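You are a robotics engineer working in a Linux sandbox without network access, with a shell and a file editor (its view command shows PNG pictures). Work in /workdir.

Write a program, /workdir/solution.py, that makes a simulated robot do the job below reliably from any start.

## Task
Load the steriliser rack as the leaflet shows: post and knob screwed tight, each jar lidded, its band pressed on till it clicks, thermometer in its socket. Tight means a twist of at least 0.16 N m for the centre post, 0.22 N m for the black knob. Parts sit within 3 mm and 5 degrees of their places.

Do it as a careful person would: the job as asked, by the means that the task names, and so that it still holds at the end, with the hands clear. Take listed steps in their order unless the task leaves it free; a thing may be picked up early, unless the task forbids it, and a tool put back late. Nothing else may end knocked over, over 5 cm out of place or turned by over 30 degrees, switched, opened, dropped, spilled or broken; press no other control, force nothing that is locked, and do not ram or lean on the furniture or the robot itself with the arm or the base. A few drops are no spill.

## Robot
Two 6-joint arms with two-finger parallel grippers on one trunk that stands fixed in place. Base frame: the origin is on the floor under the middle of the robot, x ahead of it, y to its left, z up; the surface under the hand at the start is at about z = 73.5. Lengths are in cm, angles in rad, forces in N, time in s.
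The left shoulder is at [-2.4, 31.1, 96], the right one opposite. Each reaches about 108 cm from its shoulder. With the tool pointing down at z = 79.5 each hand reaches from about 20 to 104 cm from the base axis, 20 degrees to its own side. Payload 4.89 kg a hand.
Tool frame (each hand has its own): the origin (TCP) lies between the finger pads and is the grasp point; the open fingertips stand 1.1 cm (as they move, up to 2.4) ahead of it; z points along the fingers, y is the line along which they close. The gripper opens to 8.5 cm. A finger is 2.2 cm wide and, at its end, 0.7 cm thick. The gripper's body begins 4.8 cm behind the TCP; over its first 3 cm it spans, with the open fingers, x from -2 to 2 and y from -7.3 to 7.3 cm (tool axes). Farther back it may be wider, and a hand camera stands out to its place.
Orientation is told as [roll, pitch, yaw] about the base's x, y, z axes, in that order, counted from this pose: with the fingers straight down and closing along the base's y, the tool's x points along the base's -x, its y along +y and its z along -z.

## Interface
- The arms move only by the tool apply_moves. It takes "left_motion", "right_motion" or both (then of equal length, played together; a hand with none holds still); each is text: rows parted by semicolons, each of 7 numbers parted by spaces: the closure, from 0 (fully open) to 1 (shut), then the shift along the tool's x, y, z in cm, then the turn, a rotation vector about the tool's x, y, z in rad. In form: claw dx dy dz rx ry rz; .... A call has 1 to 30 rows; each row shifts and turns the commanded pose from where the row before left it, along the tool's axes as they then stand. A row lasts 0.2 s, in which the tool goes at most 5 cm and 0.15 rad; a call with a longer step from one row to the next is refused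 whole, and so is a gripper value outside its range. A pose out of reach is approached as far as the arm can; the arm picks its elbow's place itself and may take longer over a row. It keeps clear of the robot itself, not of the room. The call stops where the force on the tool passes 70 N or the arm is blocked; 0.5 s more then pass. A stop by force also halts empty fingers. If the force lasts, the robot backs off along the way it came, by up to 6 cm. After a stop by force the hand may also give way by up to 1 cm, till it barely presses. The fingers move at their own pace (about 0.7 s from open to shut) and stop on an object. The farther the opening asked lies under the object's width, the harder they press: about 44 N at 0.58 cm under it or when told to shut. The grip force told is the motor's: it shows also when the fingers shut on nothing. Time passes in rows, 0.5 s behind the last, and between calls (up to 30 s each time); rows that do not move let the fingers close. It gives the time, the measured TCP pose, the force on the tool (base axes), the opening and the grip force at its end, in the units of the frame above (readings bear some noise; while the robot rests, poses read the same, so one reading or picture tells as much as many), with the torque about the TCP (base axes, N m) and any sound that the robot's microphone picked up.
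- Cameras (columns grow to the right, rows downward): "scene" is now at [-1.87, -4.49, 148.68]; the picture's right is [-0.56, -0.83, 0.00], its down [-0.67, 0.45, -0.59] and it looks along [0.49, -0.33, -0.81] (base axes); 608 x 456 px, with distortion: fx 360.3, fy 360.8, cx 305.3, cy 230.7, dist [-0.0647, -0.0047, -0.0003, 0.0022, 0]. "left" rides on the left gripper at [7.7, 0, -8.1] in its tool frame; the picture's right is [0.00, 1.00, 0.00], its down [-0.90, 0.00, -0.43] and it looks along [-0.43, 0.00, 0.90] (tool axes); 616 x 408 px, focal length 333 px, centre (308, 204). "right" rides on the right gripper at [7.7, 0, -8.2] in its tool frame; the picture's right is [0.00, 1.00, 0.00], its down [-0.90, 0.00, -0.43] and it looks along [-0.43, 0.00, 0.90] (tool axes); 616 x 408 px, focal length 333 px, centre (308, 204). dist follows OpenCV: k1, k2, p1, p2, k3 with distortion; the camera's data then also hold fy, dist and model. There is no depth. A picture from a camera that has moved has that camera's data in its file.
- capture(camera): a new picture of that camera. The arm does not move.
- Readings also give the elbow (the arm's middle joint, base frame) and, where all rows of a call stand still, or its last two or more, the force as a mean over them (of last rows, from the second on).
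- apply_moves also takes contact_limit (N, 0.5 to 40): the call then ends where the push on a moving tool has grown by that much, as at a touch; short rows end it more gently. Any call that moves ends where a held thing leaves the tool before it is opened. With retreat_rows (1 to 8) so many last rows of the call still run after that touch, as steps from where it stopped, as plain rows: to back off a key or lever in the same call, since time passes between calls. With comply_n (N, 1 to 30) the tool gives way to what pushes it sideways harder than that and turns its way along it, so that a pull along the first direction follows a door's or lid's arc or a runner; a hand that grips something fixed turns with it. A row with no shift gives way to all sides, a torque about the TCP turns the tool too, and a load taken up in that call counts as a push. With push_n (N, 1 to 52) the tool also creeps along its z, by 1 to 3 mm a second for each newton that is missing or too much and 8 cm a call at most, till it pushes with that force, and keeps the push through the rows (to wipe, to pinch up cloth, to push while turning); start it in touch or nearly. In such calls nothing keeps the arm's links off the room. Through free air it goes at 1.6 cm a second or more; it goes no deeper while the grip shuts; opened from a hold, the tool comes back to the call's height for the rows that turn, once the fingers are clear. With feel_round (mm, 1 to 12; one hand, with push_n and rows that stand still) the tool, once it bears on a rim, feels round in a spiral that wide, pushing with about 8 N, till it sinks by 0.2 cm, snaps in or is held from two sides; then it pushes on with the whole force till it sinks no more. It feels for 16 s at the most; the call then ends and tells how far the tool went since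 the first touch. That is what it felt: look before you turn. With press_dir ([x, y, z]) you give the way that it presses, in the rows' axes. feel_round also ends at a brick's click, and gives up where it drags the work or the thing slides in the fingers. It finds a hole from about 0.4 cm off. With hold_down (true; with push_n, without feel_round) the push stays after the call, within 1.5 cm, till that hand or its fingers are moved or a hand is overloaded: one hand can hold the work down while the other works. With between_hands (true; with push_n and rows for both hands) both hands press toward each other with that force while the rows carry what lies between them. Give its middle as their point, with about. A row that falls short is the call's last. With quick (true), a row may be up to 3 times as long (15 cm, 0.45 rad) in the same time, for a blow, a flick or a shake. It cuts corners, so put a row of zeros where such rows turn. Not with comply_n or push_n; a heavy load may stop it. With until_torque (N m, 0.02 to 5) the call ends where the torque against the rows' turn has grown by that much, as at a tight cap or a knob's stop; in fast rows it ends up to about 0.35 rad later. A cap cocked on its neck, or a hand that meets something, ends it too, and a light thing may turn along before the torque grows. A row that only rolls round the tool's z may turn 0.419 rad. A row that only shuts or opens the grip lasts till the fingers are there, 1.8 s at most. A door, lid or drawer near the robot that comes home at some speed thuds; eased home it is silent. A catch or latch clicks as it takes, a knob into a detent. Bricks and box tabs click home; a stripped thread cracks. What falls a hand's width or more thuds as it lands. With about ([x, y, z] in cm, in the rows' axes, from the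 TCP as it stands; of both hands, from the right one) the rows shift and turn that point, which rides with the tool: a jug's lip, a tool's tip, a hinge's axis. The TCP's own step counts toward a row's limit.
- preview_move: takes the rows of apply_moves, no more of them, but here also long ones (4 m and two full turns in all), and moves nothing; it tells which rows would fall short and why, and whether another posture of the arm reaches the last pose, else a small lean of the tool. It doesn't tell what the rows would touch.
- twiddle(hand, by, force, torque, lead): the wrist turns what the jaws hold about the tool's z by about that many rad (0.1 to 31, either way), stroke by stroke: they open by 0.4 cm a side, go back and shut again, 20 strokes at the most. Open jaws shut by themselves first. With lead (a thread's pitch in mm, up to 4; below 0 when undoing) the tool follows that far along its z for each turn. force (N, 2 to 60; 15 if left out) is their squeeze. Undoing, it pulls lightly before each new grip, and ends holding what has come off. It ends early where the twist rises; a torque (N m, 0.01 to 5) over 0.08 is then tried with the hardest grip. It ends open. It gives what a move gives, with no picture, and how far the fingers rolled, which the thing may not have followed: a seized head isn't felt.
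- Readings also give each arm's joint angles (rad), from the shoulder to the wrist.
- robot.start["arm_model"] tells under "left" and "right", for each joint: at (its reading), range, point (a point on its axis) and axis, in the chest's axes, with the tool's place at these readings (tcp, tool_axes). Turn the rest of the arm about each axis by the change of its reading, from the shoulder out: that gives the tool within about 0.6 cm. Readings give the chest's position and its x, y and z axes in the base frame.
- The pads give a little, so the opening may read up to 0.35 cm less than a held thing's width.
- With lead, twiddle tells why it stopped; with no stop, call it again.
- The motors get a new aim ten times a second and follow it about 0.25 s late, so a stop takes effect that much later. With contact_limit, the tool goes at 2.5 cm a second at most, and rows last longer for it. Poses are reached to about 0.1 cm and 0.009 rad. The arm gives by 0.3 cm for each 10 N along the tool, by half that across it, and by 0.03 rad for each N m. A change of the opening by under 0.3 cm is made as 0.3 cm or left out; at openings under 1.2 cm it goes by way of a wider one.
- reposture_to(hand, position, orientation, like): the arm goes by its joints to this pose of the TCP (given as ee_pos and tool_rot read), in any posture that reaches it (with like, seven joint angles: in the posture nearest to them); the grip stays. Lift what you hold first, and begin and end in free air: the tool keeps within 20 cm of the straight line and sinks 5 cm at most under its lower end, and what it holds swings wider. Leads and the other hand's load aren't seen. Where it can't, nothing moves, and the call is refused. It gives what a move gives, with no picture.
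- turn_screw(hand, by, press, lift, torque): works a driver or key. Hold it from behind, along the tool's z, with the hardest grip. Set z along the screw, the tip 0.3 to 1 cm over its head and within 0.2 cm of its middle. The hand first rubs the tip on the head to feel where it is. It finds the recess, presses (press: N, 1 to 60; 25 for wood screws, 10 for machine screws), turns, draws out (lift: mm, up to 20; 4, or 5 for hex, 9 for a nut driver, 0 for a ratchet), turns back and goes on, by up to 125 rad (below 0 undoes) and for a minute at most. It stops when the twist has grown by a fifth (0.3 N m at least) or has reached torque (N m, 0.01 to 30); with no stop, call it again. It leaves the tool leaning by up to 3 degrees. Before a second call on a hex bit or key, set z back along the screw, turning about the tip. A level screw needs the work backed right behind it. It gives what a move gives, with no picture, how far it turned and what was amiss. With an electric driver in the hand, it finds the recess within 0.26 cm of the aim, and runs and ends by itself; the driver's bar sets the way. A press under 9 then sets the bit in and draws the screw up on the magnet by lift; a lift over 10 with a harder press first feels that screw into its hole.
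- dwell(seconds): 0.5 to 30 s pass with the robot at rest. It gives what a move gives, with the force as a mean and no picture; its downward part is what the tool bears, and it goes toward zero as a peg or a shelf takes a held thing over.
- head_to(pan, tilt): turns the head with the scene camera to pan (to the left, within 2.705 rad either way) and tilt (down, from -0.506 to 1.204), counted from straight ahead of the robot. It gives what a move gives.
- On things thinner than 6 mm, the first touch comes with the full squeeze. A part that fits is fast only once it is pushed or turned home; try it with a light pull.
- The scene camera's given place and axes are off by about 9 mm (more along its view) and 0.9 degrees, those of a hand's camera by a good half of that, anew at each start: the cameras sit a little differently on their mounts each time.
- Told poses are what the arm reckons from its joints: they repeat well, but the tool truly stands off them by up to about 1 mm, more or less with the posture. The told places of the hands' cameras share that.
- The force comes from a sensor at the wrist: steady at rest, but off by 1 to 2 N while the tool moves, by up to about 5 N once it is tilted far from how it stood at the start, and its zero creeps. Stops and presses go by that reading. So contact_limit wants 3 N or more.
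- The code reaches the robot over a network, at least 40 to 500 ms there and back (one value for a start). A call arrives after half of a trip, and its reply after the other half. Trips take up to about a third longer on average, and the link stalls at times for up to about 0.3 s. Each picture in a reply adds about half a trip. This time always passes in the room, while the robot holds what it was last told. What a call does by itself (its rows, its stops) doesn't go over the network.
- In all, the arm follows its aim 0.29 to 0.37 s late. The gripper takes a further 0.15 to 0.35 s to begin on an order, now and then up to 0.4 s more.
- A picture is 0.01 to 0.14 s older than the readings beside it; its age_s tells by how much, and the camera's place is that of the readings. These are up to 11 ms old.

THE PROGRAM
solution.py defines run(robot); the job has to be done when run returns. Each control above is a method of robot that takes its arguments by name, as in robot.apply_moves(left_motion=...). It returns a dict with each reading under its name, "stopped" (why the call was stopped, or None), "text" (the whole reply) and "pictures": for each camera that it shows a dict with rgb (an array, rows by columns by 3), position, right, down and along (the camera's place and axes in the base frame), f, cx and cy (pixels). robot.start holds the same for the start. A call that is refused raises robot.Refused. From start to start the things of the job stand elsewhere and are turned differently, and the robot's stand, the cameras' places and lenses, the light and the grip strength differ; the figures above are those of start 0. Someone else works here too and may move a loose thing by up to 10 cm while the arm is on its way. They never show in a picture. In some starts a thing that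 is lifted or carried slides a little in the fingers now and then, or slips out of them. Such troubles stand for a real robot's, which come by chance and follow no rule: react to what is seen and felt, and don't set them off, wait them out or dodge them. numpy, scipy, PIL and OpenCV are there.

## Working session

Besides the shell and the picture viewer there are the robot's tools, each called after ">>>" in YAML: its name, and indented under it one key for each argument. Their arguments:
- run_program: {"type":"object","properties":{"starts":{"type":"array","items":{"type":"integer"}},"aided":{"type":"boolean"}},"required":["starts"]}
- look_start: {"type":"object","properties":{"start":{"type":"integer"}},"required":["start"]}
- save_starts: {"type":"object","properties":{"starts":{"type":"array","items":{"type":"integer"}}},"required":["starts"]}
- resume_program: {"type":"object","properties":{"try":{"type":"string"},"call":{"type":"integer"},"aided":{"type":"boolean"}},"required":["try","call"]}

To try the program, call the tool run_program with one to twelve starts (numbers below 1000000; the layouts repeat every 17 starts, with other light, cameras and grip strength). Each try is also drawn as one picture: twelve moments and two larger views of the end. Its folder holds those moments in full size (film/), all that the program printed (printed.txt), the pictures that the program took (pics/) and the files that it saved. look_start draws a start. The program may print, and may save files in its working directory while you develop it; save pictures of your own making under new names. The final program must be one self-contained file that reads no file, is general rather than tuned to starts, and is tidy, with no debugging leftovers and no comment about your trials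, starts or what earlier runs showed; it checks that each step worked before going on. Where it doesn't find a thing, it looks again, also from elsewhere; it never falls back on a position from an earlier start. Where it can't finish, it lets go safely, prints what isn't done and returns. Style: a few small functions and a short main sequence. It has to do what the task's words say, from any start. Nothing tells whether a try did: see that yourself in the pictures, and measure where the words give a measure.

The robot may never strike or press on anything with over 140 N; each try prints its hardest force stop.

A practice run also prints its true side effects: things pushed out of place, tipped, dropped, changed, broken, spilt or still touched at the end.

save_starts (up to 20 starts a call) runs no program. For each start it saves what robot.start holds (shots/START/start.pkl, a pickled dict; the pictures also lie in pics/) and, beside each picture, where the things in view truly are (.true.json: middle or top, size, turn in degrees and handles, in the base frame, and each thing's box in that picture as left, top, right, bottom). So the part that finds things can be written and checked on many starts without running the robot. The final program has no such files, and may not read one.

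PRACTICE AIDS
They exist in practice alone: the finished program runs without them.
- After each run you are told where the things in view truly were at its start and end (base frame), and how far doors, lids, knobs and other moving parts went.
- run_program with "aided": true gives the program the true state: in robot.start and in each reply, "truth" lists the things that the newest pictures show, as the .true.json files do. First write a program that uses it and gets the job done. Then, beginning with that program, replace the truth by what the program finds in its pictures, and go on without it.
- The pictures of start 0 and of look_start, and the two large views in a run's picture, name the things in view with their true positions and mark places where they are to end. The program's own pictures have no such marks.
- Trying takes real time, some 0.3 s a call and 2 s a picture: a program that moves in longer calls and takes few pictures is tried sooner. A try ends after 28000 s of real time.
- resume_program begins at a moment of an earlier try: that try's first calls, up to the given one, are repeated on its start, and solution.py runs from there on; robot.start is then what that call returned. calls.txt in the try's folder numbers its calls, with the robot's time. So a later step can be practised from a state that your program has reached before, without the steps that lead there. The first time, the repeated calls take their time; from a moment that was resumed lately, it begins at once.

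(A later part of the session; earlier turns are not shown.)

```bash
cd /workdir && cat solution.py | head -520
```

```text
"""Load the steriliser rack as its leaflet shows, with the right arm and its hand camera.

Lengths are in cm. A pose is a 4 x 4 matrix. A part's own frame lies in the middle of its
foot, with z along its axis; the rack's x points from its socket to its stud.
"""
from dataclasses import dataclass
from functools import cached_property, partial
from itertools import product

import cv2
import numpy as np
from numpy.linalg import inv, norm
from scipy.optimize import least_squares
from scipy.spatial.transform import Rotation

TABLE = 73.5
WORK_AREA = (16, 96, -120, 30)


class Mishap(Exception):
    """An attempt went wrong and can be made again."""


class Unfinished(Exception):
    """A step could not be done."""


# ---------------------------------------------------------------- geometry

def frame(place=(0, 0, 0), yaw=0.0, pitch=0.0, roll=0.0):
    pose = np.eye(4)
    pose[:3, :3] = Rotation.from_euler('xyz', [roll, pitch, yaw]).as_matrix()
    pose[:3, 3] = place
    return pose


def nudges(steps):
    """Poses for rows of a shift and a rotation vector."""
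    poses = np.tile(np.eye(4), (len(steps), 1, 1))
    poses[:, :3, :3] = Rotation.from_rotvec(steps[:, 3:]).as_matrix()
    poses[:, :3, 3] = steps[:, :3]
    return poses


def carry(pose, points):
    """Points of a pose's frame (or of a stack of poses) in the outer frame."""
    return points @ np.swapaxes(pose[..., :3, :3], -1, -2) + pose[..., None, :3, 3]


def circle(radius, height, count, start=0.0):
    angles = start + np.arange(count) * 2 * np.pi / count
    return np.c_[radius * np.cos(angles), radius * np.sin(angles), np.full(count, float(height))]


def lean(pose):
    return np.arccos(np.clip(pose[2, 2], -1, 1))


def heading(pose):
    return np.arctan2(-pose[0, 1], pose[1, 1])


def apart(a, b):
    """Level distance of two poses."""
    return norm(a[:2, 3] - b[:2, 3])


def raised(pose, by):
    return frame((0, 0, by)) @ pose


# ---------------------------------------------------------------- the things

GREY, WHITE, WIRE, SPOT, BLACK, DARK, CHERRY, FILLING, PALE, GREEN, ORANGE, YELLOW, BRASS, BLUE = range(14)
ALL, NEAR, FAR, SIDES = (-1, 1), (0, 1), (-1, 0), (-0.09, 0.09)


def edge(colour, points, normals, depth=1.0, arc=ALL):
    """Edge points with `colour` for `depth` behind their normals, seen on `arc` of the part."""
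    normals = np.broadcast_to(normals, points.shape)
    return np.c_[points, normals, np.tile([colour, depth, *arc], (len(points), 1))]


def rim(colour, radius, height, count=36, at=(0, 0, 0), **kw):
    """A circular edge; a negative radius has the colour outside."""
    return edge(colour, circle(abs(radius), height, count) + at, circle(np.sign(radius), 0, count), **kw)


def wall(colour, radius, heights):
    """The two outlines of a cylinder."""
    return np.vstack([rim(colour, radius, h, depth=radius, arc=SIDES) for h in heights])


def lip(colour, radius, height, way):
    """The outline of a cylinder's end, seen from the side."""
    return edge(colour, circle(radius, height, 24), circle(0.05, way, 24), 0.5, (0.75, 1))


def line(colour, start, end, normal, count):
    return edge(colour, np.linspace(start, end, count), normal)


def rod(radius, low, high, at=(0, 0, 0)):
    """Points on a cylinder's side."""
    heights = np.linspace(low, high, 2 + int(high - low))
    return np.vstack([circle(radius, h, 6 + int(8 * radius)) for h in heights]) + at


def sheet(corner, one, other):
    """Points on a parallelogram."""
    one, other = (np.linspace((0, 0, 0), v, 2 + int(norm(v) / 1.2)) for v in (one, other))
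    return (corner + one[:, None] + other).reshape(-1, 3)


@dataclass(eq=False)
class Kind:
    name: str
    edges: list           # what the camera matches
    body: list            # surface points, for keeping clear
    sure: float           # the match from which on it counts as seen
    count: int = 1
    yaws: tuple = (0.0,)  # the turns in which it looks different
    rest: tuple = (0, 0)  # height and pitch of its frame as it lies about
    upright: 'Kind' = None  # what it is, if this is a fallen form

    def __post_init__(self):
        self.edges, self.body = np.vstack(self.edges), np.vstack(self.body)


POCKETS = circle(6.62, 1.2, 5)
RINGS = circle(6.57, 0, 5)
SOCKET = np.array([-9.3, 0, 1.2])
HOLES = np.vstack([circle(2.8, 1.2, 10, np.pi / 10), circle(9.7, 1.2, 40)])

PLATE = Kind('rack', [rim(GREY, 10.4, 1.15, 60)], [rod(10.4, 0, 3.4)], 0.4)
SLEEVE = Kind('socket', [rim(YELLOW, 0.8, 4.4, 24, SOCKET, depth=0.2)], [rod(0.8, 0, 4.5, SOCKET)], 0.2)
RACK = Kind('rack', [PLATE.edges, SLEEVE.edges, *(rim(SPOT, 0.2, 0, 3, at, depth=0.2) for at in HOLES)],
            [PLATE.body, SLEEVE.body], 0.18)
POST = Kind('post', [rim(GREY, 1.27, 6.9, depth=0.4), rim(GREY, 0.42, 12.3, 12, depth=0.4),
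                     wall(GREY, 0.42, (11, 11.5, 12))],
            [rod(1.3, 0, 7.2), rod(0.45, 7, 12.4)], 0.25, rest=(1.2, 0))
JAR = Kind('jar', [rim(CHERRY, 2.15, 6.1, arc=(-1, -0.6)), rim(CHERRY, 1.95, 7.4, arc=(-0.1, 1))],
           [rod(2.9, 0, 5.8), rod(2.45, 6, 7.4)], 0.25, 5)
LID = Kind('lid', [rim(GREEN, 1.87, 0.79)], [rod(2.45, 0, 1.2), rod(0.9, 1, 3.1)], 0.25, 5)
BAND = Kind('band', [rim(YELLOW, -1.76, 1.6, 48, depth=0.4), rim(YELLOW, 2.75, 1.41, 16, depth=0.4)],
            [rod(2.9, 0, 1.6)], 0.3, 5)
STAR = Kind('star', [rim(BLUE, r, 0.28, 14, at, depth=0.4) for r in (-1.23, 2.22) for at in RINGS],
            [rod(1.25, 0, 2.6), *(rod(2.2, 0, 0.5, at) for at in RINGS)], 0.3,
            yaws=np.arange(0, 2 * np.pi / 5, 0.1))
KNOB = Kind('knob', [rim(BLACK, 1.58, 1.76, arc=FAR), rim(BLACK, 1.52, 0, arc=NEAR), wall(BLACK, 1.58, (0.4, 1, 1.6))],
            [rod(1.7, 0, 2.3)], 0.3)
THERMOMETER = Kind('thermometer', [wall(WIRE, 0.25, np.linspace(1, 11, 11)), lip(WIRE, 0.03, 0.1, -1),
                                   wall(GREY, 1.75, (12.3, 13)), lip(GREY, 1.8, 11.95, -1), lip(GREY, 1.8, 13.4, 1)],
                   [rod(0.25, 0, 12), rod(1.8, 11.95, 13.4)], 0.35,
                   yaws=np.arange(0, 2 * np.pi, 0.08), rest=(0.25, 1.445))
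DIAL = Kind('thermometer', [rim(WHITE, 1.7, 13.4)], [THERMOMETER.body], 0.3)
BLOCK = Kind('block', [line(DARK, (-7, y, 0.6), (7, y, 0.6), (0, np.sign(y), 0), 10) for y in (-2.6, 2.6)]
             + [line(DARK, (x, -2, 0.6), (x, 2, 0.6), (np.sign(x), 0, 0), 4) for x in (-7.5, 7.5)]
             + [rim(SPOT, 0.45, 6, 12, (5.2, 0, 0), depth=0.45)],
             [sheet((-7.5, -2.6, 1.2), (15, 0, 0), (0, 5.2, 0)), rod(1.15, 1, 6, (5.2, 0, 0))], 0.15,
             yaws=np.arange(0, 2 * np.pi, 0.1))
EASEL = Kind('easel', [line(WHITE, (0, -20, 0.2), (0, 20, 0.2), (-1, 0, 0), 20)]
             + [line(WHITE, (0.6, y, 0.2), (2, y, 0.2), (0, np.sign(y), 0), 4) for y in (-21, 21)],
             [sheet((0, -21, 0), (4, 0, 7), (0, 42, 0)), sheet((4, -21, 7), (0, 0, 19.5), (0, 42, 0)),
              *(sheet((0.8, y, 0), (3.2, 0, 15), (0, 0.2, 0)) for y in (-12.7, 12.5))],
             0.5, 2, np.arange(-0.3, 0.31, 0.03))


def fallen(kind, edges, sure, rest):
    """A way in which a part may lie after a fall."""
    yaws = np.arange(0, 2 * np.pi, 0.2) if np.sin(rest[1]) > 0.1 else (0.0,)
    return Kind(kind.name, edges, [kind.body], sure, kind.count, yaws, rest, kind)


JAR_DOWN = fallen(JAR, [wall(FILLING, 2.55, (0.8, 2, 3, 4, 5)), wall(FILLING, 2.1, (6.1, 6.5)),
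                        lip(FILLING, 2.5, 0.4, -1), lip(PALE, 2.1, 6.8, -1), lip(PALE, 2.4, 7.4, 1)],
                  0.3, (2.9, np.pi / 2))
LID_DOWN = fallen(LID, [rim(GREEN, 1.7, 0.3), rim(ORANGE, 2.4, 0.42, depth=0.3)], 0.3, (2.8, 2.4))
BAND_OVER = fallen(BAND, [rim(BRASS, -1.76, 1.45, 48, depth=0.4), rim(BRASS, 2.85, 0, 24, depth=0.2)],
                   0.3, (1.6, np.pi))
POST_OFF = fallen(POST, [POST.edges], POST.sure, (0, 0))
POST_DOWN = fallen(POST, [wall(GREY, 0.9, (0.5, 2, 3.5, 5, 6.5)), lip(GREY, 1, 0, -1),
                          wall(WIRE, 0.35, (8.5, 10, 11, 12)), lip(WIRE, 0.3, 12.4, 1)], 0.48, (1.27, np.pi / 2))
FALLEN = (JAR_DOWN, LID_DOWN, BAND_OVER, POST_OFF, POST_DOWN)


@dataclass(eq=False)
class Thing:
    kind: Kind
    pose: np.ndarray
    propped: bool = False

    def points(self):
        return carry(self.pose, self.kind.body)

    def middle(self):
        return self.points().mean(0)[:2]


def fingertip(width):
    """How far the fingertips stand ahead of the TCP."""
    return np.sqrt(5.7 ** 2 - (width / 2 - 0.6) ** 2) - 3.27


def finger_boxes(width):
    """Corners (low, high) of pad, holder and linkage of both fingers, in the tool's frame."""
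    y, tip = width / 2, fingertip(width)
    one = np.array([[(-1.1, y, tip - 3.8), (1.1, y + 0.7, tip)],
                    [(-0.9, y, tip - 3.8), (0.9, y + 1.35, tip - 0.5)],
                    [(-1.7, y - 0.2, -5.5), (1.7, y + 3.3, tip - 3.7)]])
    return np.vstack([one, np.sort(one * [1, -1, 1], axis=1)])


def hand_boxes(width):
    """The fingers, then gripper body, camera and wrist."""
    span = min(7.3, width / 2 + 4.6)
    return np.vstack([finger_boxes(width), [[(-2, -span, -9), (2, span, -4.8)],
                                            [(-3.8, -4.2, -19), (3.8, 4.2, -8)],
                                            [(3, -1.8, -12), (9.6, 1.8, -6.2)],
                                            [(-5.5, -5.5, -34), (5.5, 5.5, -19)]]])


# ---------------------------------------------------------------- seeing

CAMERA = np.array([7.68, 0, -8.15])


def soft(value):
    return 0.5 + 0.5 * np.tanh(value)


def colour_masks(rgb):
    """How much each pixel is of each colour, with the table's wood as the reference."""
    image = cv2.GaussianBlur(rgb.astype(np.float32), (0, 0), 0.6) + 6
    r, g, b = cv2.split(image)
    wood = (g > 0.45 * r) & (g < 0.78 * r) & (b > 0.3 * g) & (b < 0.85 * g) & (r > 60)
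    if wood.mean() > 0.05:
        r, g, b = cv2.split(image / np.median(image[wood], axis=0) * np.float32([166, 112, 70]))
    grey = soft((b - 0.67 * r) / 20) * soft((1.5 * r - b) / 25) * soft((r - 80) / 22) * soft((r - g + 25) / 12)
    ridge = cv2.morphologyEx(np.log(b), cv2.MORPH_TOPHAT, np.ones((13, 13)))
    pit = cv2.morphologyEx(np.log(g), cv2.MORPH_BLACKHAT, np.ones((13, 13)))
    return {GREY: grey,
            WHITE: grey * soft((g - 135) / 28),
            WIRE: grey * soft((ridge - 0.3) / 0.2),
            SPOT: soft((pit - 0.3) / 0.25),
            BLACK: soft((30 - abs(r - b)) / 18) * soft((120 - r) / 50),
            DARK: soft((125 - r) / 35),
            CHERRY: soft((r + b - 2 * g - 38) / 20) * soft((r - b) / 15),
            FILLING: soft(np.maximum((0.59 - g / r) / 0.05, (b / g - 0.78) / 0.1)),
            PALE: soft((g / r - 0.76) / 0.06),
            GREEN: soft((g - r + 5) / 30) * soft((g - b + 5) / 15),
            ORANGE: soft((r - g - 95) / 25 + (r - 180) / 12),
            YELLOW: soft((g - b - 70) / 28) * soft((g - 0.62 * r) / 18),
            BRASS: soft(((g - b) / r - 0.36) / 0.08 + (g - b - 50) / 40),
            BLUE: soft((b - r - 5) / 45) * soft((b - g - 5) / 20)}


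class View:
    """One picture of the hand camera; `offset` and `mount` correct the camera's told pose."""

    def __init__(self, picture, tool, width, offset, mount):
        self.picture, self.tool, self.width = picture, tool, width
        self.told = frame(picture['position'])
        self.told[:3, :3] = np.transpose([picture[axis] for axis in ('right', 'down', 'along')])
        self.pose = offset @ self.told @ mount
        f, cx, cy = picture['f'], picture['cx'] - 0.5, picture['cy'] - 0.5
        self.lens = np.array([[f, 0, cx], [0, f, cy], [0, 0, 1]])

    def pixels(self, points, pose=None):
        seen = carry(inv(self.pose if pose is None else pose), points) @ self.lens.T
        return seen[..., :2] / np.maximum(seen[..., 2:], 0.5)

    @cached_property
    def masks(self):
        """The colour masks, unknown (nan) where the fingers are."""
        hidden = np.zeros(self.picture['rgb'].shape[:2], np.uint8)
        for low, high in finger_boxes(self.width):
            corners = np.stack(np.meshgrid(*zip(low - 0.08, high + 0.08)), -1).reshape(-1, 3)
            cv2.fillConvexPoly(hidden, cv2.convexHull(self.pixels(carry(self.tool, corners)).astype(np.int32)), 1)
        masks = colour_masks(self.picture['rgb'])
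        return {colour: np.where(hidden, np.float32('nan'), mask) for colour, mask in masks.items()}

    def sample(self, colour, points):
        pixels = self.pixels(points).astype(np.float32)
        return cv2.remap(self.masks[colour], pixels, None, cv2.INTER_LINEAR, borderValue=np.nan)

    def sample_grid(self, colour, corner, size, step):
        """A colour on a level grid of points."""
        project = self.lens @ inv(self.pose)[:3]
        return cv2.warpPerspective(self.masks[colour], np.c_[project[:, :2] * step, project @ [*corner, 1]], size,
                                   flags=cv2.INTER_LINEAR | cv2.WARP_INVERSE_MAP, borderValue=np.nan)


def probes(kind, pose, eye, margin):
    """Per colour, the points just inside and just outside the edges that show from `eye`."""
    toward = carry(inv(pose), eye[None])[0]
    facing = kind.edges[:, 3:5] @ toward[:2] / norm(kind.edges[:, 3:5], axis=1) / max(norm(toward[:2]), 1e-3)
    facing *= np.where(kind.edges[:, 5] * (toward[2] - kind.edges[:, 2]) > 0, -1, 1)
    edges = kind.edges[(facing >= kind.edges[:, 8] - 1e-6) & (facing <= kind.edges[:, 9] + 1e-6)]
    for colour in np.unique(edges[:, 6]):
        own = edges[edges[:, 6] == colour]
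        yield int(colour), own[:, :3] - own[:, 3:6] * np.minimum(margin, own[:, 7:8]), own[:, :3] + own[:, 3:6] * margin


def match(views, kind, poses, margin):
    """For each pose, the mean colour contrast across the kind's edges."""
    total, seen, wanted = np.zeros((3, len(poses)))
    for view in views:
        for colour, inside, outside in probes(kind, poses[0], view.pose[:3, 3], margin):
            contrast = view.sample(colour, carry(poses, inside)) - view.sample(colour, carry(poses, outside))
            total += np.nansum(contrast, 1)
            seen += np.isfinite(contrast).sum(1)
            wanted += len(inside) / len(views)
    return total / np.maximum(seen, 0.5 * wanted)


def fit(views, kind, pose, spread, about=None):
    """Best pose near `pose`, and its match. `spread` is the doubt in the axes of `about`."""
    about = pose if about is None else about
    random = np.random.default_rng(0)
    mean, cov = np.zeros(6), np.diag(np.square(spread))
    least = cov / max(spread[:3]) ** 2 / 4
    for margin in np.geomspace(np.clip(max(spread[:3]), 0.2, 0.4), 0.07, 12):
        steps = random.multivariate_normal(mean, cov + least * margin ** 2, 500)
        steps[0] = mean
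        scores = match(views, kind, about @ nudges(steps) @ inv(about) @ pose, margin)
        best = steps[np.argsort(scores)[-40:]]
        mean, cov = best.mean(0), 1.2 * np.cov(best.T) + 0.1 * cov
    pose = about @ nudges(mean[None]) @ inv(about) @ pose
    return pose[0], match(views, kind, pose, 0.2)[0]


def match_grid(views, kind, pose, size, step):
    """The match of a kind at each shift of a pose on a level grid."""
    total, seen, wanted = np.zeros(size[::-1], np.float32), 0, 0
    for colour, inside, outside in probes(kind, pose, pose[:3, 3] + [0, 0, 1], 0.45):
        inside, outside = (carry(pose, points[::1 + len(points) // 30]) for points in (inside, outside))
        wanted += len(inside)
        for view, (a, b) in product(views, zip(inside, outside)):
            contrast = view.sample_grid(colour, a, size, step) - view.sample_grid(colour, b, size, step)
            known = np.isfinite(contrast)
            total += np.where(known, contrast, 0)
            seen += known.astype(np.float32)
    return total / np.maximum(seen, wanted * min(len(views), 1.5))


def scan(views, kind, step=0.5):
    """The likeliest poses of a kind on the table with their matches, best first."""
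    near, far, right, left = WORK_AREA
    size = int((far - near) / step), int((left - right) / step)
    poses = [frame((near, right, TABLE + kind.rest[0]), yaw, kind.rest[1]) for yaw in kind.yaws]
    maps = [match_grid(views, kind, pose, size, step) for pose in poses]
    score, turn = np.max(maps, 0), np.argmax(maps, 0)
    peaks = np.argwhere(score == cv2.dilate(score, np.ones((13, 13))))
    peaks = peaks[np.argsort(-score[tuple(peaks.T)])[:kind.count * (4 if kind.upright else 1) + 3]]
    return [(frame((x * step, y * step, 0)) @ poses[turn[y, x]], score[y, x]) for y, x in peaks]


def turned_to_socket(views, plate):
    """The rack's pose, given roughly that of its round plate."""
    plate, _ = fit(views, PLATE, plate, (0.8, 0.8, 0, 0, 0, 0))
    turns = np.array([plate @ frame(yaw=yaw) for yaw in np.arange(0, 2 * np.pi, 0.02)])
    return turns[match(views, SLEEVE, turns, 0.4).argmax()]


def hole_pixels(view, rack):
    """The rack's holes that show in a view, and their pixels."""
    dark = np.nan_to_num(view.masks[SPOT])
    count, labels, stats, _ = cv2.connectedComponentsWithStats((dark > 0.4).astype(np.uint8))
    expected = view.pixels(carry(rack, HOLES))
    for label in range(1, count):
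        wide, high, area = stats[label, 2:]
        if area >= 6 and max(wide, high) < 12 and area > 0.55 * wide * high:
            spot = labels == label
            middle = np.average(np.argwhere(spot)[:, ::-1], axis=0, weights=dark[spot] - 0.35)
            gaps = norm(expected - middle, axis=1)
            if gaps.min() < 4:
                yield [*HOLES[gaps.argmin()], *middle]


def calibrate(views, rack):
    """The camera's corrections and the rack's pose, from the rack's holes in several views."""
    rough = [fit([view], RACK, rack, (0.7, 0.7, 0.4, 0, 0, 0.03))[0] for view in views]
    found = [np.reshape(list(hole_pixels(view, pose)), (-1, 5)) for view, pose in zip(views, rough)]

    def solved(x):
        return nudges(x[None, :6])[0], rack @ frame(x[6:9], x[9])

    def misses(x):
        mount, pose = solved(x)
        gaps = [view.pixels(carry(pose, holes[:, :3]), view.told @ mount) - holes[:, 3:]
                for view, holes in zip(views, found)]
        return np.r_[np.vstack(gaps).ravel(), x[:3] * 0.5]

    result = least_squares(misses, np.zeros(10), loss='soft_l1', f_scale=0.3)
    if sum(len(holes) > 12 for holes in found) < 4 or np.median(abs(result.fun)) > 0.5:
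        return None
    offset = frame(np.mean([(view.tool @ frame(CAMERA) - view.told)[:3, 3] for view in views], axis=0))
    mount, pose = solved(result.x)
    return (offset, mount), offset @ pose


# ---------------------------------------------------------------- moving

FULL_WIDTH = 8.53
ARM_AXIS = np.array([6.0, -42.0])


def tool_pose(place, yaw=0.0, pitch=0.0, roll=0.0):
    return frame(place, yaw, pitch, roll) @ np.diag([-1.0, 1, -1, 1])


def pitch_of(tool):
    return np.arctan2(tool[2, 0], -tool[2, 2])


def camera_over(x, y, distance, yaw=0.0, pitch=0.44):
    """The tool pose from which the camera looks at a point of the table; by default straight down."""
    return tool_pose((x, y, TABLE), yaw, pitch) @ frame(distance * np.array([0.43, 0, -0.9]) - CAMERA)


def wrist(tool):
    """The right arm's bearing at a tool pose, and points along its wrist's links."""
    middle = tool[:3, 3] - 24.2 * tool[:3, 2]
    x, y = middle[:2] - ARM_AXIS
    bearing = np.arctan2(y, x) - np.arcsin(min(13.4 / np.hypot(x, y), 1))
    side = np.array([-np.sin(bearing), np.cos(bearing), 0])
    back = np.cross(side, tool[:3, 2])
    joint = middle + 10 * back / norm(back)
    return bearing, np.array([(middle + joint) / 2, joint, joint - 6.5 * side, joint - 13 * side])


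def twist(tool):
    """How far the hand is turned from the middle of its range."""
    return (heading(tool) - wrist(tool)[0] + np.pi) % (2 * np.pi) - np.pi


def swing(start, goal):
    """Poses from start to goal that turn the way the wrist's range allows."""
    yaws = [wrist(pose)[0] + twist(pose) for pose in (start, goal)]
    pitches = [pitch_of(pose) for pose in (start, goal)]
    shares = np.linspace(0, 1, 2 + int(abs(yaws[1] - yaws[0]) / 1.2))[1:-1]
    return [tool_pose((start + share * (goal - start))[:3, 3], *(np.interp(share, (0, 1), a) for a in (yaws, pitches)))
            for share in shares] + [goal]


class Hand:
    """One arm with its gripper and camera. Every move is reckoned from the measured pose."""

    def __init__(self, robot, side):
        self.robot, self.side = robot, side
        self.corrections = np.eye(4), np.eye(4)
        self.closure, self.load, self.clicked = 0.0, None, False
        self.read(robot.start)

    def read(self, reply):
        roll, pitch, yaw = reply[f'{self.side}_tool_rot']
        self.pose = tool_pose(reply[f'{self.side}_ee_pos'], yaw, pitch, roll)
        self.width, self.squeeze = reply[f'{self.side}_width'], reply[f'{self.side}_grasp_force']
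        self.torque = np.array(reply[f'{self.side}_torque'])
        self.stopped, self.text = reply.get('stopped'), reply.get('text', '')
        self.clicked = self.clicked or 'snap' in self.text or 'click' in self.text

    def rows(self, goals, step=4.8, turn=0.145):
        rows = []
        for start, goal in zip([self.pose, *goals], goals):
            change = inv(start) @ goal
            spin = Rotation.from_matrix(change[:3, :3]).as_rotvec()
            count = 1 + int(max(norm(change[:3, 3]) / step, norm(spin) / turn))
            shift, spin = change[:3, 3] / count, spin / count
            rows += [[*Rotation.from_rotvec(-spin * i).apply(shift), *spin] for i in range(count)]
        return rows

    def motion(self, rows):
        return {f'{self.side}_motion': '; '.join(' '.join(f'{v:.5f}' for v in (self.closure, *row)) for row in rows)}

    def play(self, rows, **options):
        for first in range(0, len(rows), 30):
            self.read(self.robot.apply_moves(**self.motion(rows[first:first + 30]), **options))
            if self.stopped:
                return False
        return True

    def reaches(self, goals):
        try:
            return 'every row is in reach' in self.robot.preview_move(**self.motion(self.rows(goals, 100, 1.5)))['text']
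        except self.robot.Refused:
            return False

    def move(self, *goals):
        """Moves through free air; true if it got there."""
        return self.play(self.rows(goals)) and norm((self.pose - goals[-1])[:3, 3]) < 1

    def feel(self, goal, force=8, step=0.5):
        """Moves slowly and stops at a touch; true if there was none."""
        return self.play(self.rows([goal], step), contact_limit=force)

    def trim(self, goal):
        for _ in range(3):
            if norm((self.pose - goal)[:3, 3]) > 0.06 or norm((self.pose - goal)[:3, :3]) > 0.01:
                self.feel(goal)

    def push(self, force, **options):
        self.play([[0] * 6] * 8, push_n=force, **options)

    def twiddle(self, torque):
        """Screws on what is between the fingers; true once it takes the torque."""
        self.read(self.robot.twiddle(hand=self.side, by=28, lead=1.25, torque=torque, force=25))
        return 'rose to the torque' in self.text

    def open(self, width):
        self.closure = float(np.clip(1 - width / FULL_WIDTH, 0, 1))
        self.play([[0] * 6])

    def holds(self):
        """Whether the load is in the fingers; a doubtful reading is taken again."""
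        if self.squeeze < 20 or self.stopped:
            self.play([[0] * 6] * 3)
        return self.squeeze > 5 and abs(self.width - self.load.grip.width) < 0.4
```

```bash
cd /workdir && sed -n 520,860p solution.py
```

```text
    def look(self):
        picture = self.robot.capture(camera=self.side)['pictures'][self.side]
        return View(picture, self.pose, self.width, *self.corrections)


# ---------------------------------------------------------------- the table

CLEAR = 16.0
HIGH = TABLE + 29.5
PARTS = (STAR, JAR, LID, BAND, POST, KNOB, THERMOMETER)


class Scene:
    """What is known to be on the table. Loaded parts are kept in the rack's frame."""

    def __init__(self):
        self.rack = None
        self.fixed, self.loose, self.loaded = [], [], []
        self.surveys, self.wanted = 0, None

    def points(self, without=None):
        racked = [Thing(RACK, self.rack), *(Thing(part.kind, self.rack @ part.pose) for part in self.loaded)]
        return np.vstack([thing.points() for thing in racked + self.fixed + self.loose if thing is not without])

    def front(self):
        """The x up to which the easels leave the table free."""
        return min([thing.pose[0, 3] for thing in self.fixed if thing.kind is EASEL], default=WORK_AREA[1] - 10)

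    def has_room(self, thing):
        x, y = middle = thing.middle()
        gaps = [norm(other.middle() - middle) for other in self.loose if other.kind is not THERMOMETER]
        on_table = x > self.front() - 48 and abs(y - self.rack[1, 3]) < 54
        return (x < self.front() + 3 and norm(middle - self.rack[:2, 3]) > 10.4
                and (on_table or thing.kind not in FALLEN)
                and (thing.kind is THERMOMETER or min(gaps, default=9) > 2.2))

    def of(self, kind):
        return [thing for thing in self.loose if thing.kind is kind]

    def fallen(self, kind):
        return [thing for thing in self.loose if thing.kind.upright is kind]

    def racked(self, kind):
        return [part for part in self.loaded if part.kind is kind]


def route(hand, scene, goal, hanging=2.5):
    """Up, across the free middle of the table, and on to a pose above the goal."""
    level = max(TABLE + CLEAR + hanging, goal[2, 3])
    up, over = raised(hand.pose, max(level - hand.pose[2, 3], 0)), raised(goal, level - goal[2, 3])
    start, end = (frame((np.clip(pose[0, 3], 42, scene.front() - 9) - pose[0, 3], 0, 0)) @ pose for pose in (up, over))
    return [up, start, *swing(start, end), over]


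def overview(hand, spots, distance):
    """Pictures from above everything, as straight down as the arm's reach allows."""
    views = []
    for x, y in spots:
        up = raised(hand.pose, max(HIGH - hand.pose[2, 3], 0))
        paths = [[up, *swing(up, camera_over(x, y, distance, 0, pitch))] for pitch in (0.44, 0.3, 0.15, 0)]
        hand.move(*next(filter(hand.reaches, paths), paths[-1]))
        views.append(hand.look())
    return views


def table_views(hand, scene):
    """Pictures of the whole table, from other places each time."""
    dx, dy = [(0, 0), (-5, 10), (4, -10)][scene.surveys % 3]
    scene.surveys += 1
    return overview(hand, np.add([(46, -88), (46, -48), (46, -8), (72, -8), (72, -48), (72, -88)], (dx, dy)), 50)


def measure(views, thing, doubt):
    """Fits a thing as it lies. Of a propped knob only the line of its lean can be told."""
    kind, pose = thing.kind, thing.pose
    half = frame((0, 0, kind.body[:, 2].max() / 2))
    if kind in (KNOB, THERMOMETER):
        ways = (1, 1, 1, 0.4, 0.4, 0) if kind is KNOB else (1, 1, 1.5, 0.1, 0.15, 0)
        free, score = fit(views, kind, pose, doubt * np.array(ways), pose @ half)
        middle, yaw = (free @ half)[:3, 3], np.arctan2(free[1, 2], free[0, 2])
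        if middle[2] > TABLE + 1.5 and lean(free) > 0.3:
            return Thing(kind, frame(middle, yaw, 0 if kind is KNOB else lean(free)) @ inv(half), True), score
        pose = frame(middle, yaw, kind.rest[1]) @ inv(half)
        pose[2, 3] = TABLE + kind.rest[0] + 1.2 * (middle[2] > TABLE + 1.8)
    about, spread = frame((pose @ half)[:3, 3]), (doubt, doubt, 0, 0, 0, 0.1 * doubt * (len(kind.yaws) > 1))
    starts = [about @ frame(yaw=yaw) @ inv(about) @ pose for yaw in ((0, np.pi) if kind is JAR_DOWN else (0,))]
    pose, score = max((fit(views, kind, start, spread, about) for start in starts), key=lambda pair: pair[1])
    return Thing(kind, pose), score


def find_parts(views, scene):
    """Finds the parts that are not yet loaded. One of the kind in work may have fallen over."""
    scene.loose = []
    for kind in PARTS:
        missing = kind.count - len(scene.racked(kind))
        forms = [kind] + [form for form in FALLEN if form.upright is kind is scene.wanted]
        likely = [Thing(form, pose) for form in forms if missing for pose, _ in scan(views, form)]
        found = [measure(views, thing, 0.6) for thing in likely if scene.has_room(thing)]
        for thing, score in sorted(found, key=lambda pair: -pair[1]):
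            if score > thing.kind.sure and len(scene.of(kind) + scene.fallen(kind)) < missing and scene.has_room(thing):
                scene.loose.append(thing)


def find_easels(views, scene):
    for pose, score in scan(views, EASEL):
        if score > EASEL.sure and all(apart(pose, other.pose) > 40 for other in scene.fixed):
            scene.fixed.append(Thing(EASEL, pose))


def find_block(views, scene, post):
    """The wooden block that the post stands on."""
    turns = np.array([post.pose @ frame(yaw=yaw) @ frame((5.2, 0, -1.2)) for yaw in BLOCK.yaws])
    scene.fixed = [thing for thing in scene.fixed if thing.kind is not BLOCK]
    scene.fixed.append(Thing(BLOCK, turns[match(views, BLOCK, turns, 0.25).argmax()]))


def rack_views(hand, plate):
    """Close pictures of the rack, with the hand turned and leant in different ways."""
    views = []
    for dx, dy, yaw, pitch in [(-3, -9, -1.5, 0.1), (-6, 0, -1.4, 0.44), (0, 9, 0, 0),
                               (0, -9, 0, 0.44), (-6, 0, 1.4, 0.44), (-3, 9, 1.5, 0.1)]:
        hand.move(*swing(hand.pose, camera_over(plate[0, 3] + dx, plate[1, 3] + dy, 35, yaw, pitch)))
        views.append(hand.look())
    return views


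def first_survey(hand, scene):
    """Finds the rack, calibrates the camera on it, and finds all other things."""
    for _ in range(3):
        views = table_views(hand, scene)
        plate, score = scan(views, PLATE)[0]
        close = rack_views(hand, plate) if score > PLATE.sure / 2 else []
        solved = close and calibrate(close + views, turned_to_socket(close, plate))
        if solved:
            hand.corrections, scene.rack = solved
            close, views = ([View(view.picture, view.tool, view.width, *hand.corrections) for view in group]
                            for group in (close, views))
            if abs(heading(inv(scene.rack) @ turned_to_socket(close, scene.rack))) < 0.08:
                find_easels(views, scene)
                return find_parts(views, scene)
    raise Unfinished('the rack was not found')


def find_rack(views, scene):
    rack, score = fit(views, RACK, scene.rack, (0.3, 0.3, 0, 0, 0, 0.02))
    if score < RACK.sure:
        plate = frame((*scan(views, PLATE)[0][0][:2, 3], scene.rack[2, 3]))
        rack, score = fit(views, RACK, turned_to_socket(views, plate), (0.3, 0.3, 0, 0, 0, 0.02))
    if score > RACK.sure and abs(carry(rack, HOLES) - carry(scene.rack, HOLES)).max() > 0.1:
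        scene.rack = rack
    return score > RACK.sure


def survey(hand, scene):
    views = table_views(hand, scene)
    find_rack(views, scene)
    find_parts(views, scene)


# ---------------------------------------------------------------- choosing a grip

ROUND = np.arange(0, 2 * np.pi, np.pi / 24)
FIFTHS = np.arange(5) * 2 * np.pi / 5
LEANS = (0, 0.3, -0.3)


@dataclass
class Grip:
    height: float           # where on the part's axis
    width: float
    reach: float            # how far the fingertips pass that place
    pitches: tuple = LEANS
    turns: tuple = tuple(ROUND)

    @property
    def opening(self):
        return self.width + 1.3


def grasps(thing, grip, pitch):
    """Tool poses that take a thing with the fingers closing level, clear of what it lies on."""
    spot = (thing.pose @ frame((0, 0, grip.height)))[:3, 3]
    spot[2] = max(spot[2], thing.points()[:, 2].min() + 0.25 + grip.reach * np.cos(pitch) + 1.1 * abs(np.sin(pitch)))
    back = frame((0, 0, grip.reach - fingertip(grip.width)))
    return [tool_pose(spot, heading(thing.pose) + turn, pitch) @ back for turn in grip.turns]


def gaps(tool, width, points):
    """How near each piece of the hand and wrist comes to the points."""
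    boxes = hand_boxes(width)[:, None].astype(np.float32)
    beyond = abs(carry(inv(tool), points).astype(np.float32) - boxes.mean(2)) - np.ptp(boxes, axis=2) / 2
    hand = norm(np.maximum(beyond, 0), axis=2) + np.minimum(beyond.max(2), 0)
    links = norm(points - wrist(tool)[1][:, None], axis=2) - 5.5
    return np.vstack([hand, links]).min(1)


def ranked(tools, width, points):
    """(cost, least gap, pose) of the tool poses that suit the arm, best first."""
    spot = tools[0][:3, 3]
    wanted = norm(points[:, :2] - spot[:2], axis=1) < 12 + 2 * np.maximum(points[:, 2] - spot[2], 0)
    points = np.vstack([points[wanted & (points[:, 2] > spot[2] - 5)], [spot - 50]])
    rated = []
    for tool in tools:
        if abs(twist(tool)) < 2.97 and norm(wrist(tool)[1][1, :2] - ARM_AXIS) > 21.5:
            near = gaps(tool, width, points)
            cost = np.exp(-np.maximum(near, -1.5) / 0.4).sum() + 0.03 * abs(twist(tool)) + 0.6 * abs(tool[2, 0])
            rated.append((cost, near.min(), tool))
    return sorted(rated, key=lambda option: option[0])


def placings(target, held, turns):
    return [target @ frame(yaw=turn) @ inv(held) for turn in turns]


def first_in_reach(hand, scene, options):
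    """The first of the ranked options whose tool pose the arm can get to."""
    for option in options[:25]:
        if hand.reaches([*route(hand, scene, raised(option[2], 7)), option[2]]):
            return option
    return None


def choose(hand, scene, things, grips, target=None, turns=ROUND):
    """(cost, least gap, tool pose, thing, grip) of the freest way to take one of the things to a target."""
    options, placing = [], {}
    for thing in things:
        others = scene.points(without=thing)
        for rank, grip in enumerate(grips):
            for pitch in grip.pitches:
                picks = ranked(grasps(thing, grip, pitch), grip.opening, others)
                if picks and target is not None and pitch not in placing:
                    places = ranked(placings(target, inv(picks[0][2]) @ thing.pose, turns), grip.opening, others)
                    placing[pitch] = places[0][0] if places else 99
                extra = placing.get(pitch, 0) + 0.3 * rank
                options += [(cost + extra, gap, tool, thing, grip) for cost, gap, tool in picks[:12:2]]
    return first_in_reach(hand, scene, sorted(options, key=lambda option: option[0]))


# ---------------------------------------------------------------- taking and setting down

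GRIPS = {POST: [Grip(6.3, 2.6, 0.9, (0,))],
         JAR: [Grip(4.8, 5.75, 1.15)],
         LID: [Grip(2.3, 1.77, 0.72)],
         BAND: [Grip(0.9, 5.6, 0.65)],
         STAR: [Grip(1.7, 2.52, 0.95, turns=tuple(FIFTHS))],
         KNOB: [Grip(1.2, 3.31, 0.8, (0,))],
         THERMOMETER: [Grip(12.68, 3.55, 0.9, (0.74,), (0,))],
         POST_DOWN: [Grip(5.5, 2.6, 0.9, (0.95,), (0,))],
         JAR_DOWN: [Grip(4.2, 5.75, 1.15, (0.95,), (0,))],
         LID_DOWN: [Grip(0.7, 4.85, 1.4, (0.95,), (0,))],
         BAND_OVER: [Grip(0.8, 5.65, 1.1, (0.95,), (0,))]}


@dataclass
class Load:
    """A part in the fingers."""
    thing: Thing
    grip: Grip
    origin: np.ndarray  # the tool's pose where it was taken
    held: np.ndarray    # its pose in the tool's frame

    def hanging(self, tool):
        return tool[2, 3] - carry(tool @ self.held, self.thing.kind.body)[:, 2].min()


def expect(condition, trouble):
    if not condition:
        raise Mishap(trouble)


def relocate(views, thing):
    """Measures a thing anew. One that seemed fallen may turn out to stand."""
    forms = [thing]
    if thing.kind.upright:
        forms.append(Thing(thing.kind.upright, frame((*thing.middle(), TABLE + thing.kind.upright.rest[0]))))
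    seen, score = max((measure(views, form, 0.6) for form in forms), key=lambda pair: pair[1])
    expect(score > seen.kind.sure, 'it is not where it was')
    thing.kind, thing.pose, thing.propped = seen.kind, seen.pose, seen.propped


def inspect(hand, thing):
    """Measures a thing from three sides; gives the pictures."""
    x, y = thing.middle()
    views = overview(hand, [(max(x - 4, 40), y - 14), (max(x - 4, 40), y + 14), (min(x + 15, 72), y)], 42)
    relocate(views, thing)
    return views


def grasp(hand, thing, grip, like):
    """Comes down on a thing and shuts the fingers on it, turned as near to the pose `like` as can be."""
    tool = min(grasps(thing, grip, pitch_of(like)), key=lambda pose: norm((pose - like)[:3, :3]))
    hand.trim(raised(tool, (hand.pose - tool)[2, 3]))
    hand.feel(tool)
    hand.trim(tool)
    expect(norm((hand.pose - tool)[:3, 3]) < 0.3, 'the fingers met something')
    hand.open(grip.width - 0.72)
    held = inv(hand.pose) @ thing.pose
    held[1, 3] -= (held @ frame((0, 0, grip.height)))[1, 3]
    hand.load = Load(thing, grip, hand.pose, held)
    expect(hand.holds(), 'the fingers missed it')


def take(hand, scene, option, views):
    """Corrects a planned grip by a close picture, takes the part and lifts it."""
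    expect(option, 'there is no way to take it')
    _, _, planned, thing, grip = option
    hand.open(grip.opening)
    above = raised(planned, 7)
    expect(hand.move(*route(hand, scene, above)) and hand.feel(above, step=1), 'the way to it is not free')
    if views is not None:
        relocate([*views, hand.look()], thing)
    grasp(hand, thing, grip, planned)
    hand.play(hand.rows([raised(hand.pose, 4)], 1))
    expect(hand.holds(), 'it slipped')


def bring(hand, scene, target, turns):
    """Carries the load to above a target; gives the turn of the part that suits the hand."""
    load = hand.load
    others = scene.points(without=load.thing)
    option = first_in_reach(hand, scene, ranked(placings(target, load.held, turns), load.grip.opening, others))
    expect(option, 'its place is out of reach')
    path = route(hand, scene, option[2], load.hanging(option[2]))
    hand.move(*path)
    arrived = norm((hand.pose - path[-1])[:3, 3]) < 1
    expect(arrived, 'the way to its place is not free' if hand.holds() else 'it slipped')
    return inv(target) @ option[2] @ load.held


def lower(hand, tool, hover, search=3):
    """Lowers the load to a tool pose, feeling round if it lands early; true if it got there.

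    `hover` is how far above that pose the load can first meet something.
    A part that finds no lower place and is only a little high has slid in the fingers.
    """
    force = 3.5 if hand.load.thing.kind is THERMOMETER else 5
    if not hand.feel(raised(tool, hover + 0.6), step=1):
        return False
    hand.trim(raised(tool, hover + 0.6))
    hand.feel(raised(tool, -0.4), force, 0.2)
```

```bash
cd /workdir && sed -n 860,1142p solution.py
```

```text
    hand.feel(raised(tool, -0.4), force, 0.2)
    landed = hand.pose
    if landed[2, 3] > tool[2, 3] + 0.25 and hand.holds():
        hand.push(force + 1, feel_round=search, press_dir=list(-hand.pose[2, :3]))
        if hand.pose[2, 3] > landed[2, 3] - 0.2:
            hand.move(landed)
    return hand.pose[2, 3] < tool[2, 3] + 0.9


def is_enclosed(hand):
    """Whether the stem in the fingers is held from both sides."""
    start, middle = hand.pose, raised(hand.pose, 0.5)
    torques = []
    for side in (-0.4, 0.4):
        hand.play(hand.rows([middle @ frame((0, side, 0))], 0.2))
        torques.append(hand.torque @ np.cross(middle[:3, 1], [0, 0, 1]))
    hand.play(hand.rows([middle], 0.2))
    hand.feel(start, 3.5, 0.2)
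    return torques[0] - torques[1] > 0.15


def aim(view, load, target):
    """The tool pose that sets the load at a target. The star is measured, as it may turn in the fingers."""
    if load.thing.kind is STAR:
        held = view.tool @ load.held
        pose, score = fit([view], STAR, held, (0.2, 0.2, 0.2, 0, 0, 0.06))
        if score > STAR.sure:
            load.held = load.held @ frame(yaw=heading(inv(held) @ pose))
    return target @ inv(load.held)


def set_in(hand, scene, seat, hover, turns):
    """Brings the load into a seat, which is given in the rack's frame, and lets it go.

    A part that slips right over its seat may drop into it, so the caller checks the seat in any case.
    """
    load, kind, rack = hand.load, hand.load.thing.kind, scene.rack
    seat = seat @ bring(hand, scene, rack @ seat, turns)
    above = hand.pose
    for search in (3, 5, 7):
        view = hand.look()
        if kind is not THERMOMETER:
            expect(find_rack([view], scene) and apart(rack, scene.rack) < 1, 'the rack is not where it was')
        down = hand.holds() and lower(hand, aim(view, load, scene.rack @ seat), hover, search)
        if not hand.holds():
            print(f'{kind.name}: it slipped over its place')
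            return release(hand)
        if down and kind is STAR:
            tool = aim(hand.look(), load, scene.rack @ seat)
            hand.trim(frame((hand.pose - tool)[:3, 3]) @ tool)
        if down and (kind is not THERMOMETER or is_enclosed(hand)):
            return release(hand)
        hand.move(raised(hand.pose, hover), above)
    raise Mishap('it does not go in')


def release(hand):
    hand.open(max(hand.width, hand.load.grip.width if hand.load else 0) + 1.3)
    hand.load = None


def withdraw(hand):
    goal = raised(hand.pose, np.clip(HIGH - hand.pose[2, 3], 0, 7))
    hand.move(goal) or hand.move(goal)


def let_go(hand, scene):
    """Puts what the fingers hold back where it came from, and lifts the hand clear."""
    if hand.load and hand.holds():
        origin = hand.load.origin
        if apart(hand.pose, origin) > 1:
            hand.move(*route(hand, scene, origin, hand.load.hanging(hand.pose)))
        lower(hand, origin, 1)
    release(hand)
    withdraw(hand)


def touch(hand, scene, spot, width):
    """Sets the fingertips down on a spot of the rack; gives how far above it they landed."""
    tools = [tool_pose(carry(scene.rack, spot[None])[0] + [0, 0, fingertip(width) + 1], yaw) for yaw in ROUND]
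    option = first_in_reach(hand, scene, ranked(tools, width, scene.points()))
    expect(option and hand.move(*route(hand, scene, option[2])), 'the fingers cannot get to it')
    hand.open(width)
    hand.feel(option[2], 5)
    hand.trim(option[2])
    hand.feel(raised(option[2], -1.6), 5, 0.2)
    return hand.pose[2, 3] - option[2][2, 3] + 1


def is_handy(hand, scene, spot, turns):
    """Whether the hand can freely lay its load at a spot and, if it lies on its side there, take it again."""
    load, grip = hand.load, GRIPS[hand.load.thing.kind][0]
    ways = [placings(spot, load.held, turns)]
    if lean(spot) > 1:
        ways.append(grasps(Thing(load.thing.kind, spot), grip, grip.pitches[0]))
    best = [ranked(tools, grip.opening, scene.points(without=load.thing))[:1] for tools in ways]
    return all(way and way[0][1] > 1 and first_in_reach(hand, scene, way) for way in best)


def free_spot(hand, scene, pitch, turns):
    """A pose on the table, with room around it, where the load can be laid at a pitch."""
    thing = hand.load.thing
    others = scene.points(without=thing)[:, :2]
    middles = [scene.front(), scene.rack[1, 3]] - np.array(list(product(range(22, 39, 4), range(-40, 41, 4))))
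    room = np.array([norm(others - middle, axis=1).min() for middle in middles])
    order = np.argsort(0.03 * norm(middles - hand.pose[:2, 3], axis=1) - np.minimum(room, 18))
    for index, yaw in product(order, (0, 0.8, -0.8, 1.6, -1.6)):
        body = carry(frame(yaw=yaw, pitch=pitch), thing.kind.body)
        spot = frame((*middles[index] - body.mean(0)[:2], TABLE - body[:, 2].min()), yaw, pitch)
        if room[index] > np.ptp(body[:, :2], axis=0).max() / 2 + 1.5 and is_handy(hand, scene, spot, turns):
            return spot
    raise Mishap('there is no room to lay it down')


def lay_free(hand, scene, pitch):
    """Lays the load on a free spot of the table, at a pitch."""
    thing = hand.load.thing
    turns = (0,) if np.sin(pitch) > 0.1 else ROUND
    spot = free_spot(hand, scene, pitch, turns)
    tool = spot @ bring(hand, scene, spot, turns) @ inv(hand.load.held)
    hand.feel(raised(tool, 1.5), 5, 1)
    hand.feel(raised(tool, -0.3), 4, 0.2)
    thing.pose = spot
    release(hand)
    withdraw(hand)


def move_free(hand, scene, thing, views):
    """Moves a part that lies awkwardly to a free spot."""
    kind, grip = thing.kind, GRIPS[thing.kind][0]
    turns = (0, np.pi) if thing.propped or np.sin(kind.rest[1]) > 0.1 else tuple(ROUND)
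    grips = [Grip(grip.height, grip.width, reach, turns=turns) for reach in (0.7, 0.3)]
    if kind is THERMOMETER:
        grips += [Grip(height, 0.5, 0.6, turns=turns) for height in (9.3, 7)]
    take(hand, scene, choose(hand, scene, [thing], grips), views)
    lay_free(hand, scene, kind.rest[1])


def is_awkward(option):
    return not option or option[1] < 0.15 or option[3].propped


def stand_up(hand, scene, thing):
    """Brings a fallen part upright, a quarter turn at a time."""
    views = inspect(hand, thing)
    if lean(thing.pose) > 1 and is_awkward(choose(hand, scene, [thing], GRIPS[thing.kind])):
        move_free(hand, scene, thing, views)
        views = inspect(hand, thing)
    while lean(thing.pose) > 1:
        take(hand, scene, choose(hand, scene, [thing], GRIPS[thing.kind]), views)
        lay_free(hand, scene, max(lean(thing.pose) - np.pi / 2, 0))
        views = None
    if thing.kind.upright:
        thing.kind, thing.pose = thing.kind.upright, frame((*thing.middle(), TABLE))


# ---------------------------------------------------------------- the steps

def fetch(hand, scene, kind, seat, hover, turns=ROUND):
    """Takes a part of a kind and sets it in its seat."""
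    scene.wanted = kind
    for thing in scene.fallen(kind):
        stand_up(hand, scene, thing)
    expect(scene.of(kind), 'it is not to be seen')
    for moved in (False, True):
        views = inspect(hand, scene.of(kind)[0]) if kind in (POST, KNOB, THERMOMETER) else []
        if kind is POST and scene.of(kind)[0].pose[2, 3] > TABLE + 0.6:
            find_block(views, scene, scene.of(kind)[0])
        option = choose(hand, scene, scene.of(kind), GRIPS[kind], scene.rack @ seat, turns)
        if moved or kind not in (KNOB, THERMOMETER) or not is_awkward(option):
            break
        move_free(hand, scene, scene.of(kind)[0], views)
    take(hand, scene, option, views)
    set_in(hand, scene, seat, hover, turns)
    scene.loose.remove(option[3])


def sight(hand, scene, kind, seat):
    """Looks at a part that was let go, if need be from other places; gives it, and whether it sits well."""
    withdraw(hand)
    target = scene.rack @ seat
    x, y, _ = target[:3, 3]
    look, doubt = (DIAL, 0.5) if kind is THERMOMETER else (kind, 0.2)
    for spots in ([], [(x - 4, y - 4), (x - 4, y + 4)]):
        views = overview(hand, spots, 42) or [hand.look()]
        pose, score = fit(views, look, target, (doubt, doubt, 0, 0, 0, 0.05 * (kind is STAR)))
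        if score > look.sure and apart(pose, target) < 2.2 * doubt and abs(heading(inv(target) @ pose)) < 0.065:
            return Thing(kind, pose), True
    expect(look is kind and score > look.sure and apart(pose, target) < 2, 'it is not in its place')
    return Thing(kind, pose), False


def put(hand, scene, kind, seat, hover, turns=ROUND):
    """Brings a part into its seat, and sets it in anew if it sits askew."""
    fetch(hand, scene, kind, seat, hover, turns)
    for tries_left in (2, 1, 0):
        thing, sits = sight(hand, scene, kind, seat)
        if sits:
            return scene.loaded.append(Thing(kind, inv(scene.rack) @ thing.pose))
        if tries_left:
            take(hand, scene, choose(hand, scene, [thing], GRIPS[kind]), [])
            set_in(hand, scene, seat, hover, turns)
    raise Unfinished(f'the {kind.name} sits askew')


def screw(hand, scene, kind, start, end, hover, torque):
    """Sets a part on the thread in the rack's middle, at height `start`, and turns it down tight to `end`."""
    fetch(hand, scene, kind, frame((0, 0, start)), hover)
    grasp(hand, Thing(kind, scene.rack @ frame((0, 0, start))), GRIPS[kind][0], hand.pose)
    scene.loaded.append(Thing(kind, frame((0, 0, end))))
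    tight = any(hand.twiddle(torque) for _ in range(6))
    release(hand)
    if not tight or abs(touch(hand, scene, np.array([0, 0, end + kind.body[:, 2].max()]), 0)) > 0.3:
        raise Unfinished(f'the {kind.name} is not screwed home')
    withdraw(hand)


def press(hand, scene, band):
    """Presses a band down with both fingertips till it clicks."""
    hand.clicked = False
    expect(touch(hand, scene, band.pose[:3, 3] + [0, 0, 1.6], 3.8) > -0.5, 'it is not on its jar')
    for force in (25, 38, 52):
        if not hand.clicked:
            hand.push(force)
    expect(hand.clicked, 'it does not click')
    withdraw(hand)


def insert_thermometer(hand, scene):
    """Measures the rack anew at its socket and puts the thermometer in."""
    x, y, _ = carry(scene.rack, SOCKET[None])[0]
    expect(find_rack(overview(hand, [(x - 3, y - 6), (x - 3, y + 6)], 42), scene), 'the rack is not to be seen')
    put(hand, scene, THERMOMETER, frame(SOCKET), 4.9)


def uncover(hand, scene):
    """Moves the thermometer away if it lies on another part."""
    for thermometer in scene.of(THERMOMETER):
        stem = carry(thermometer.pose, np.linspace((0, 0, 0), (0, 0, 12), 13))
        if any(norm((stem - thing.pose[:3, 3])[:, :2], axis=1).min() < 3 for thing in scene.of(LID) + scene.of(BAND)):
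            move_free(hand, scene, thermometer, inspect(hand, thermometer))


def steps(scene):
    """The leaflet's steps in their order, each as a name and a function of the hand and the scene."""
    yield 'post', partial(screw, kind=POST, start=1.7, end=1.2, hover=1.6, torque=0.22)
    for pocket in POCKETS:
        yield 'jar', partial(put, kind=JAR, seat=frame(pocket), hover=3)
    yield 'lid', uncover
    for jar in scene.racked(JAR):
        yield 'lid', partial(put, kind=LID, seat=raised(jar.pose, 6.77), hover=1.3)
    for lid in scene.racked(LID):
        yield 'band', partial(put, kind=BAND, seat=raised(lid.pose, 0.31), hover=1.7)
        yield 'band', partial(press, band=scene.loaded[-1])
    yield 'star', partial(put, kind=STAR, seat=frame((0, 0, 9.7)), hover=4.8, turns=FIFTHS)
    yield 'knob', partial(screw, kind=KNOB, start=13.0, end=12.3, hover=1.5, torque=0.29)
    yield 'thermometer', insert_thermometer


def persist(hand, scene, name, step):
    """Does a step; after a mishap it lets go, looks at the table again and starts anew."""
    for _ in range(8):
        try:
            return step(hand, scene)
        except (Mishap, hand.robot.Refused) as trouble:
            print(f'{name}: {trouble}')
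            let_go(hand, scene)
            survey(hand, scene)
    raise Unfinished(f'the {name} is not in its place')


def run(robot):
    idle, hand, scene = Hand(robot, 'left'), Hand(robot, 'right'), Scene()
    idle.move(tool_pose((*idle.pose[:2, 3], 113)), tool_pose((38, 40, 113)))
    try:
        first_survey(hand, scene)
        for name, step in steps(scene):
            persist(hand, scene, name, step)
        print('The rack is loaded.')
    except Unfinished as trouble:
        missing = [kind.name for kind in PARTS if len(scene.racked(kind)) < kind.count]
        print(f'Not done: {trouble}. Still to be loaded: {", ".join(missing)}.')
    hand.move(raised(hand.pose, max(HIGH - hand.pose[2, 3], 0)))
```

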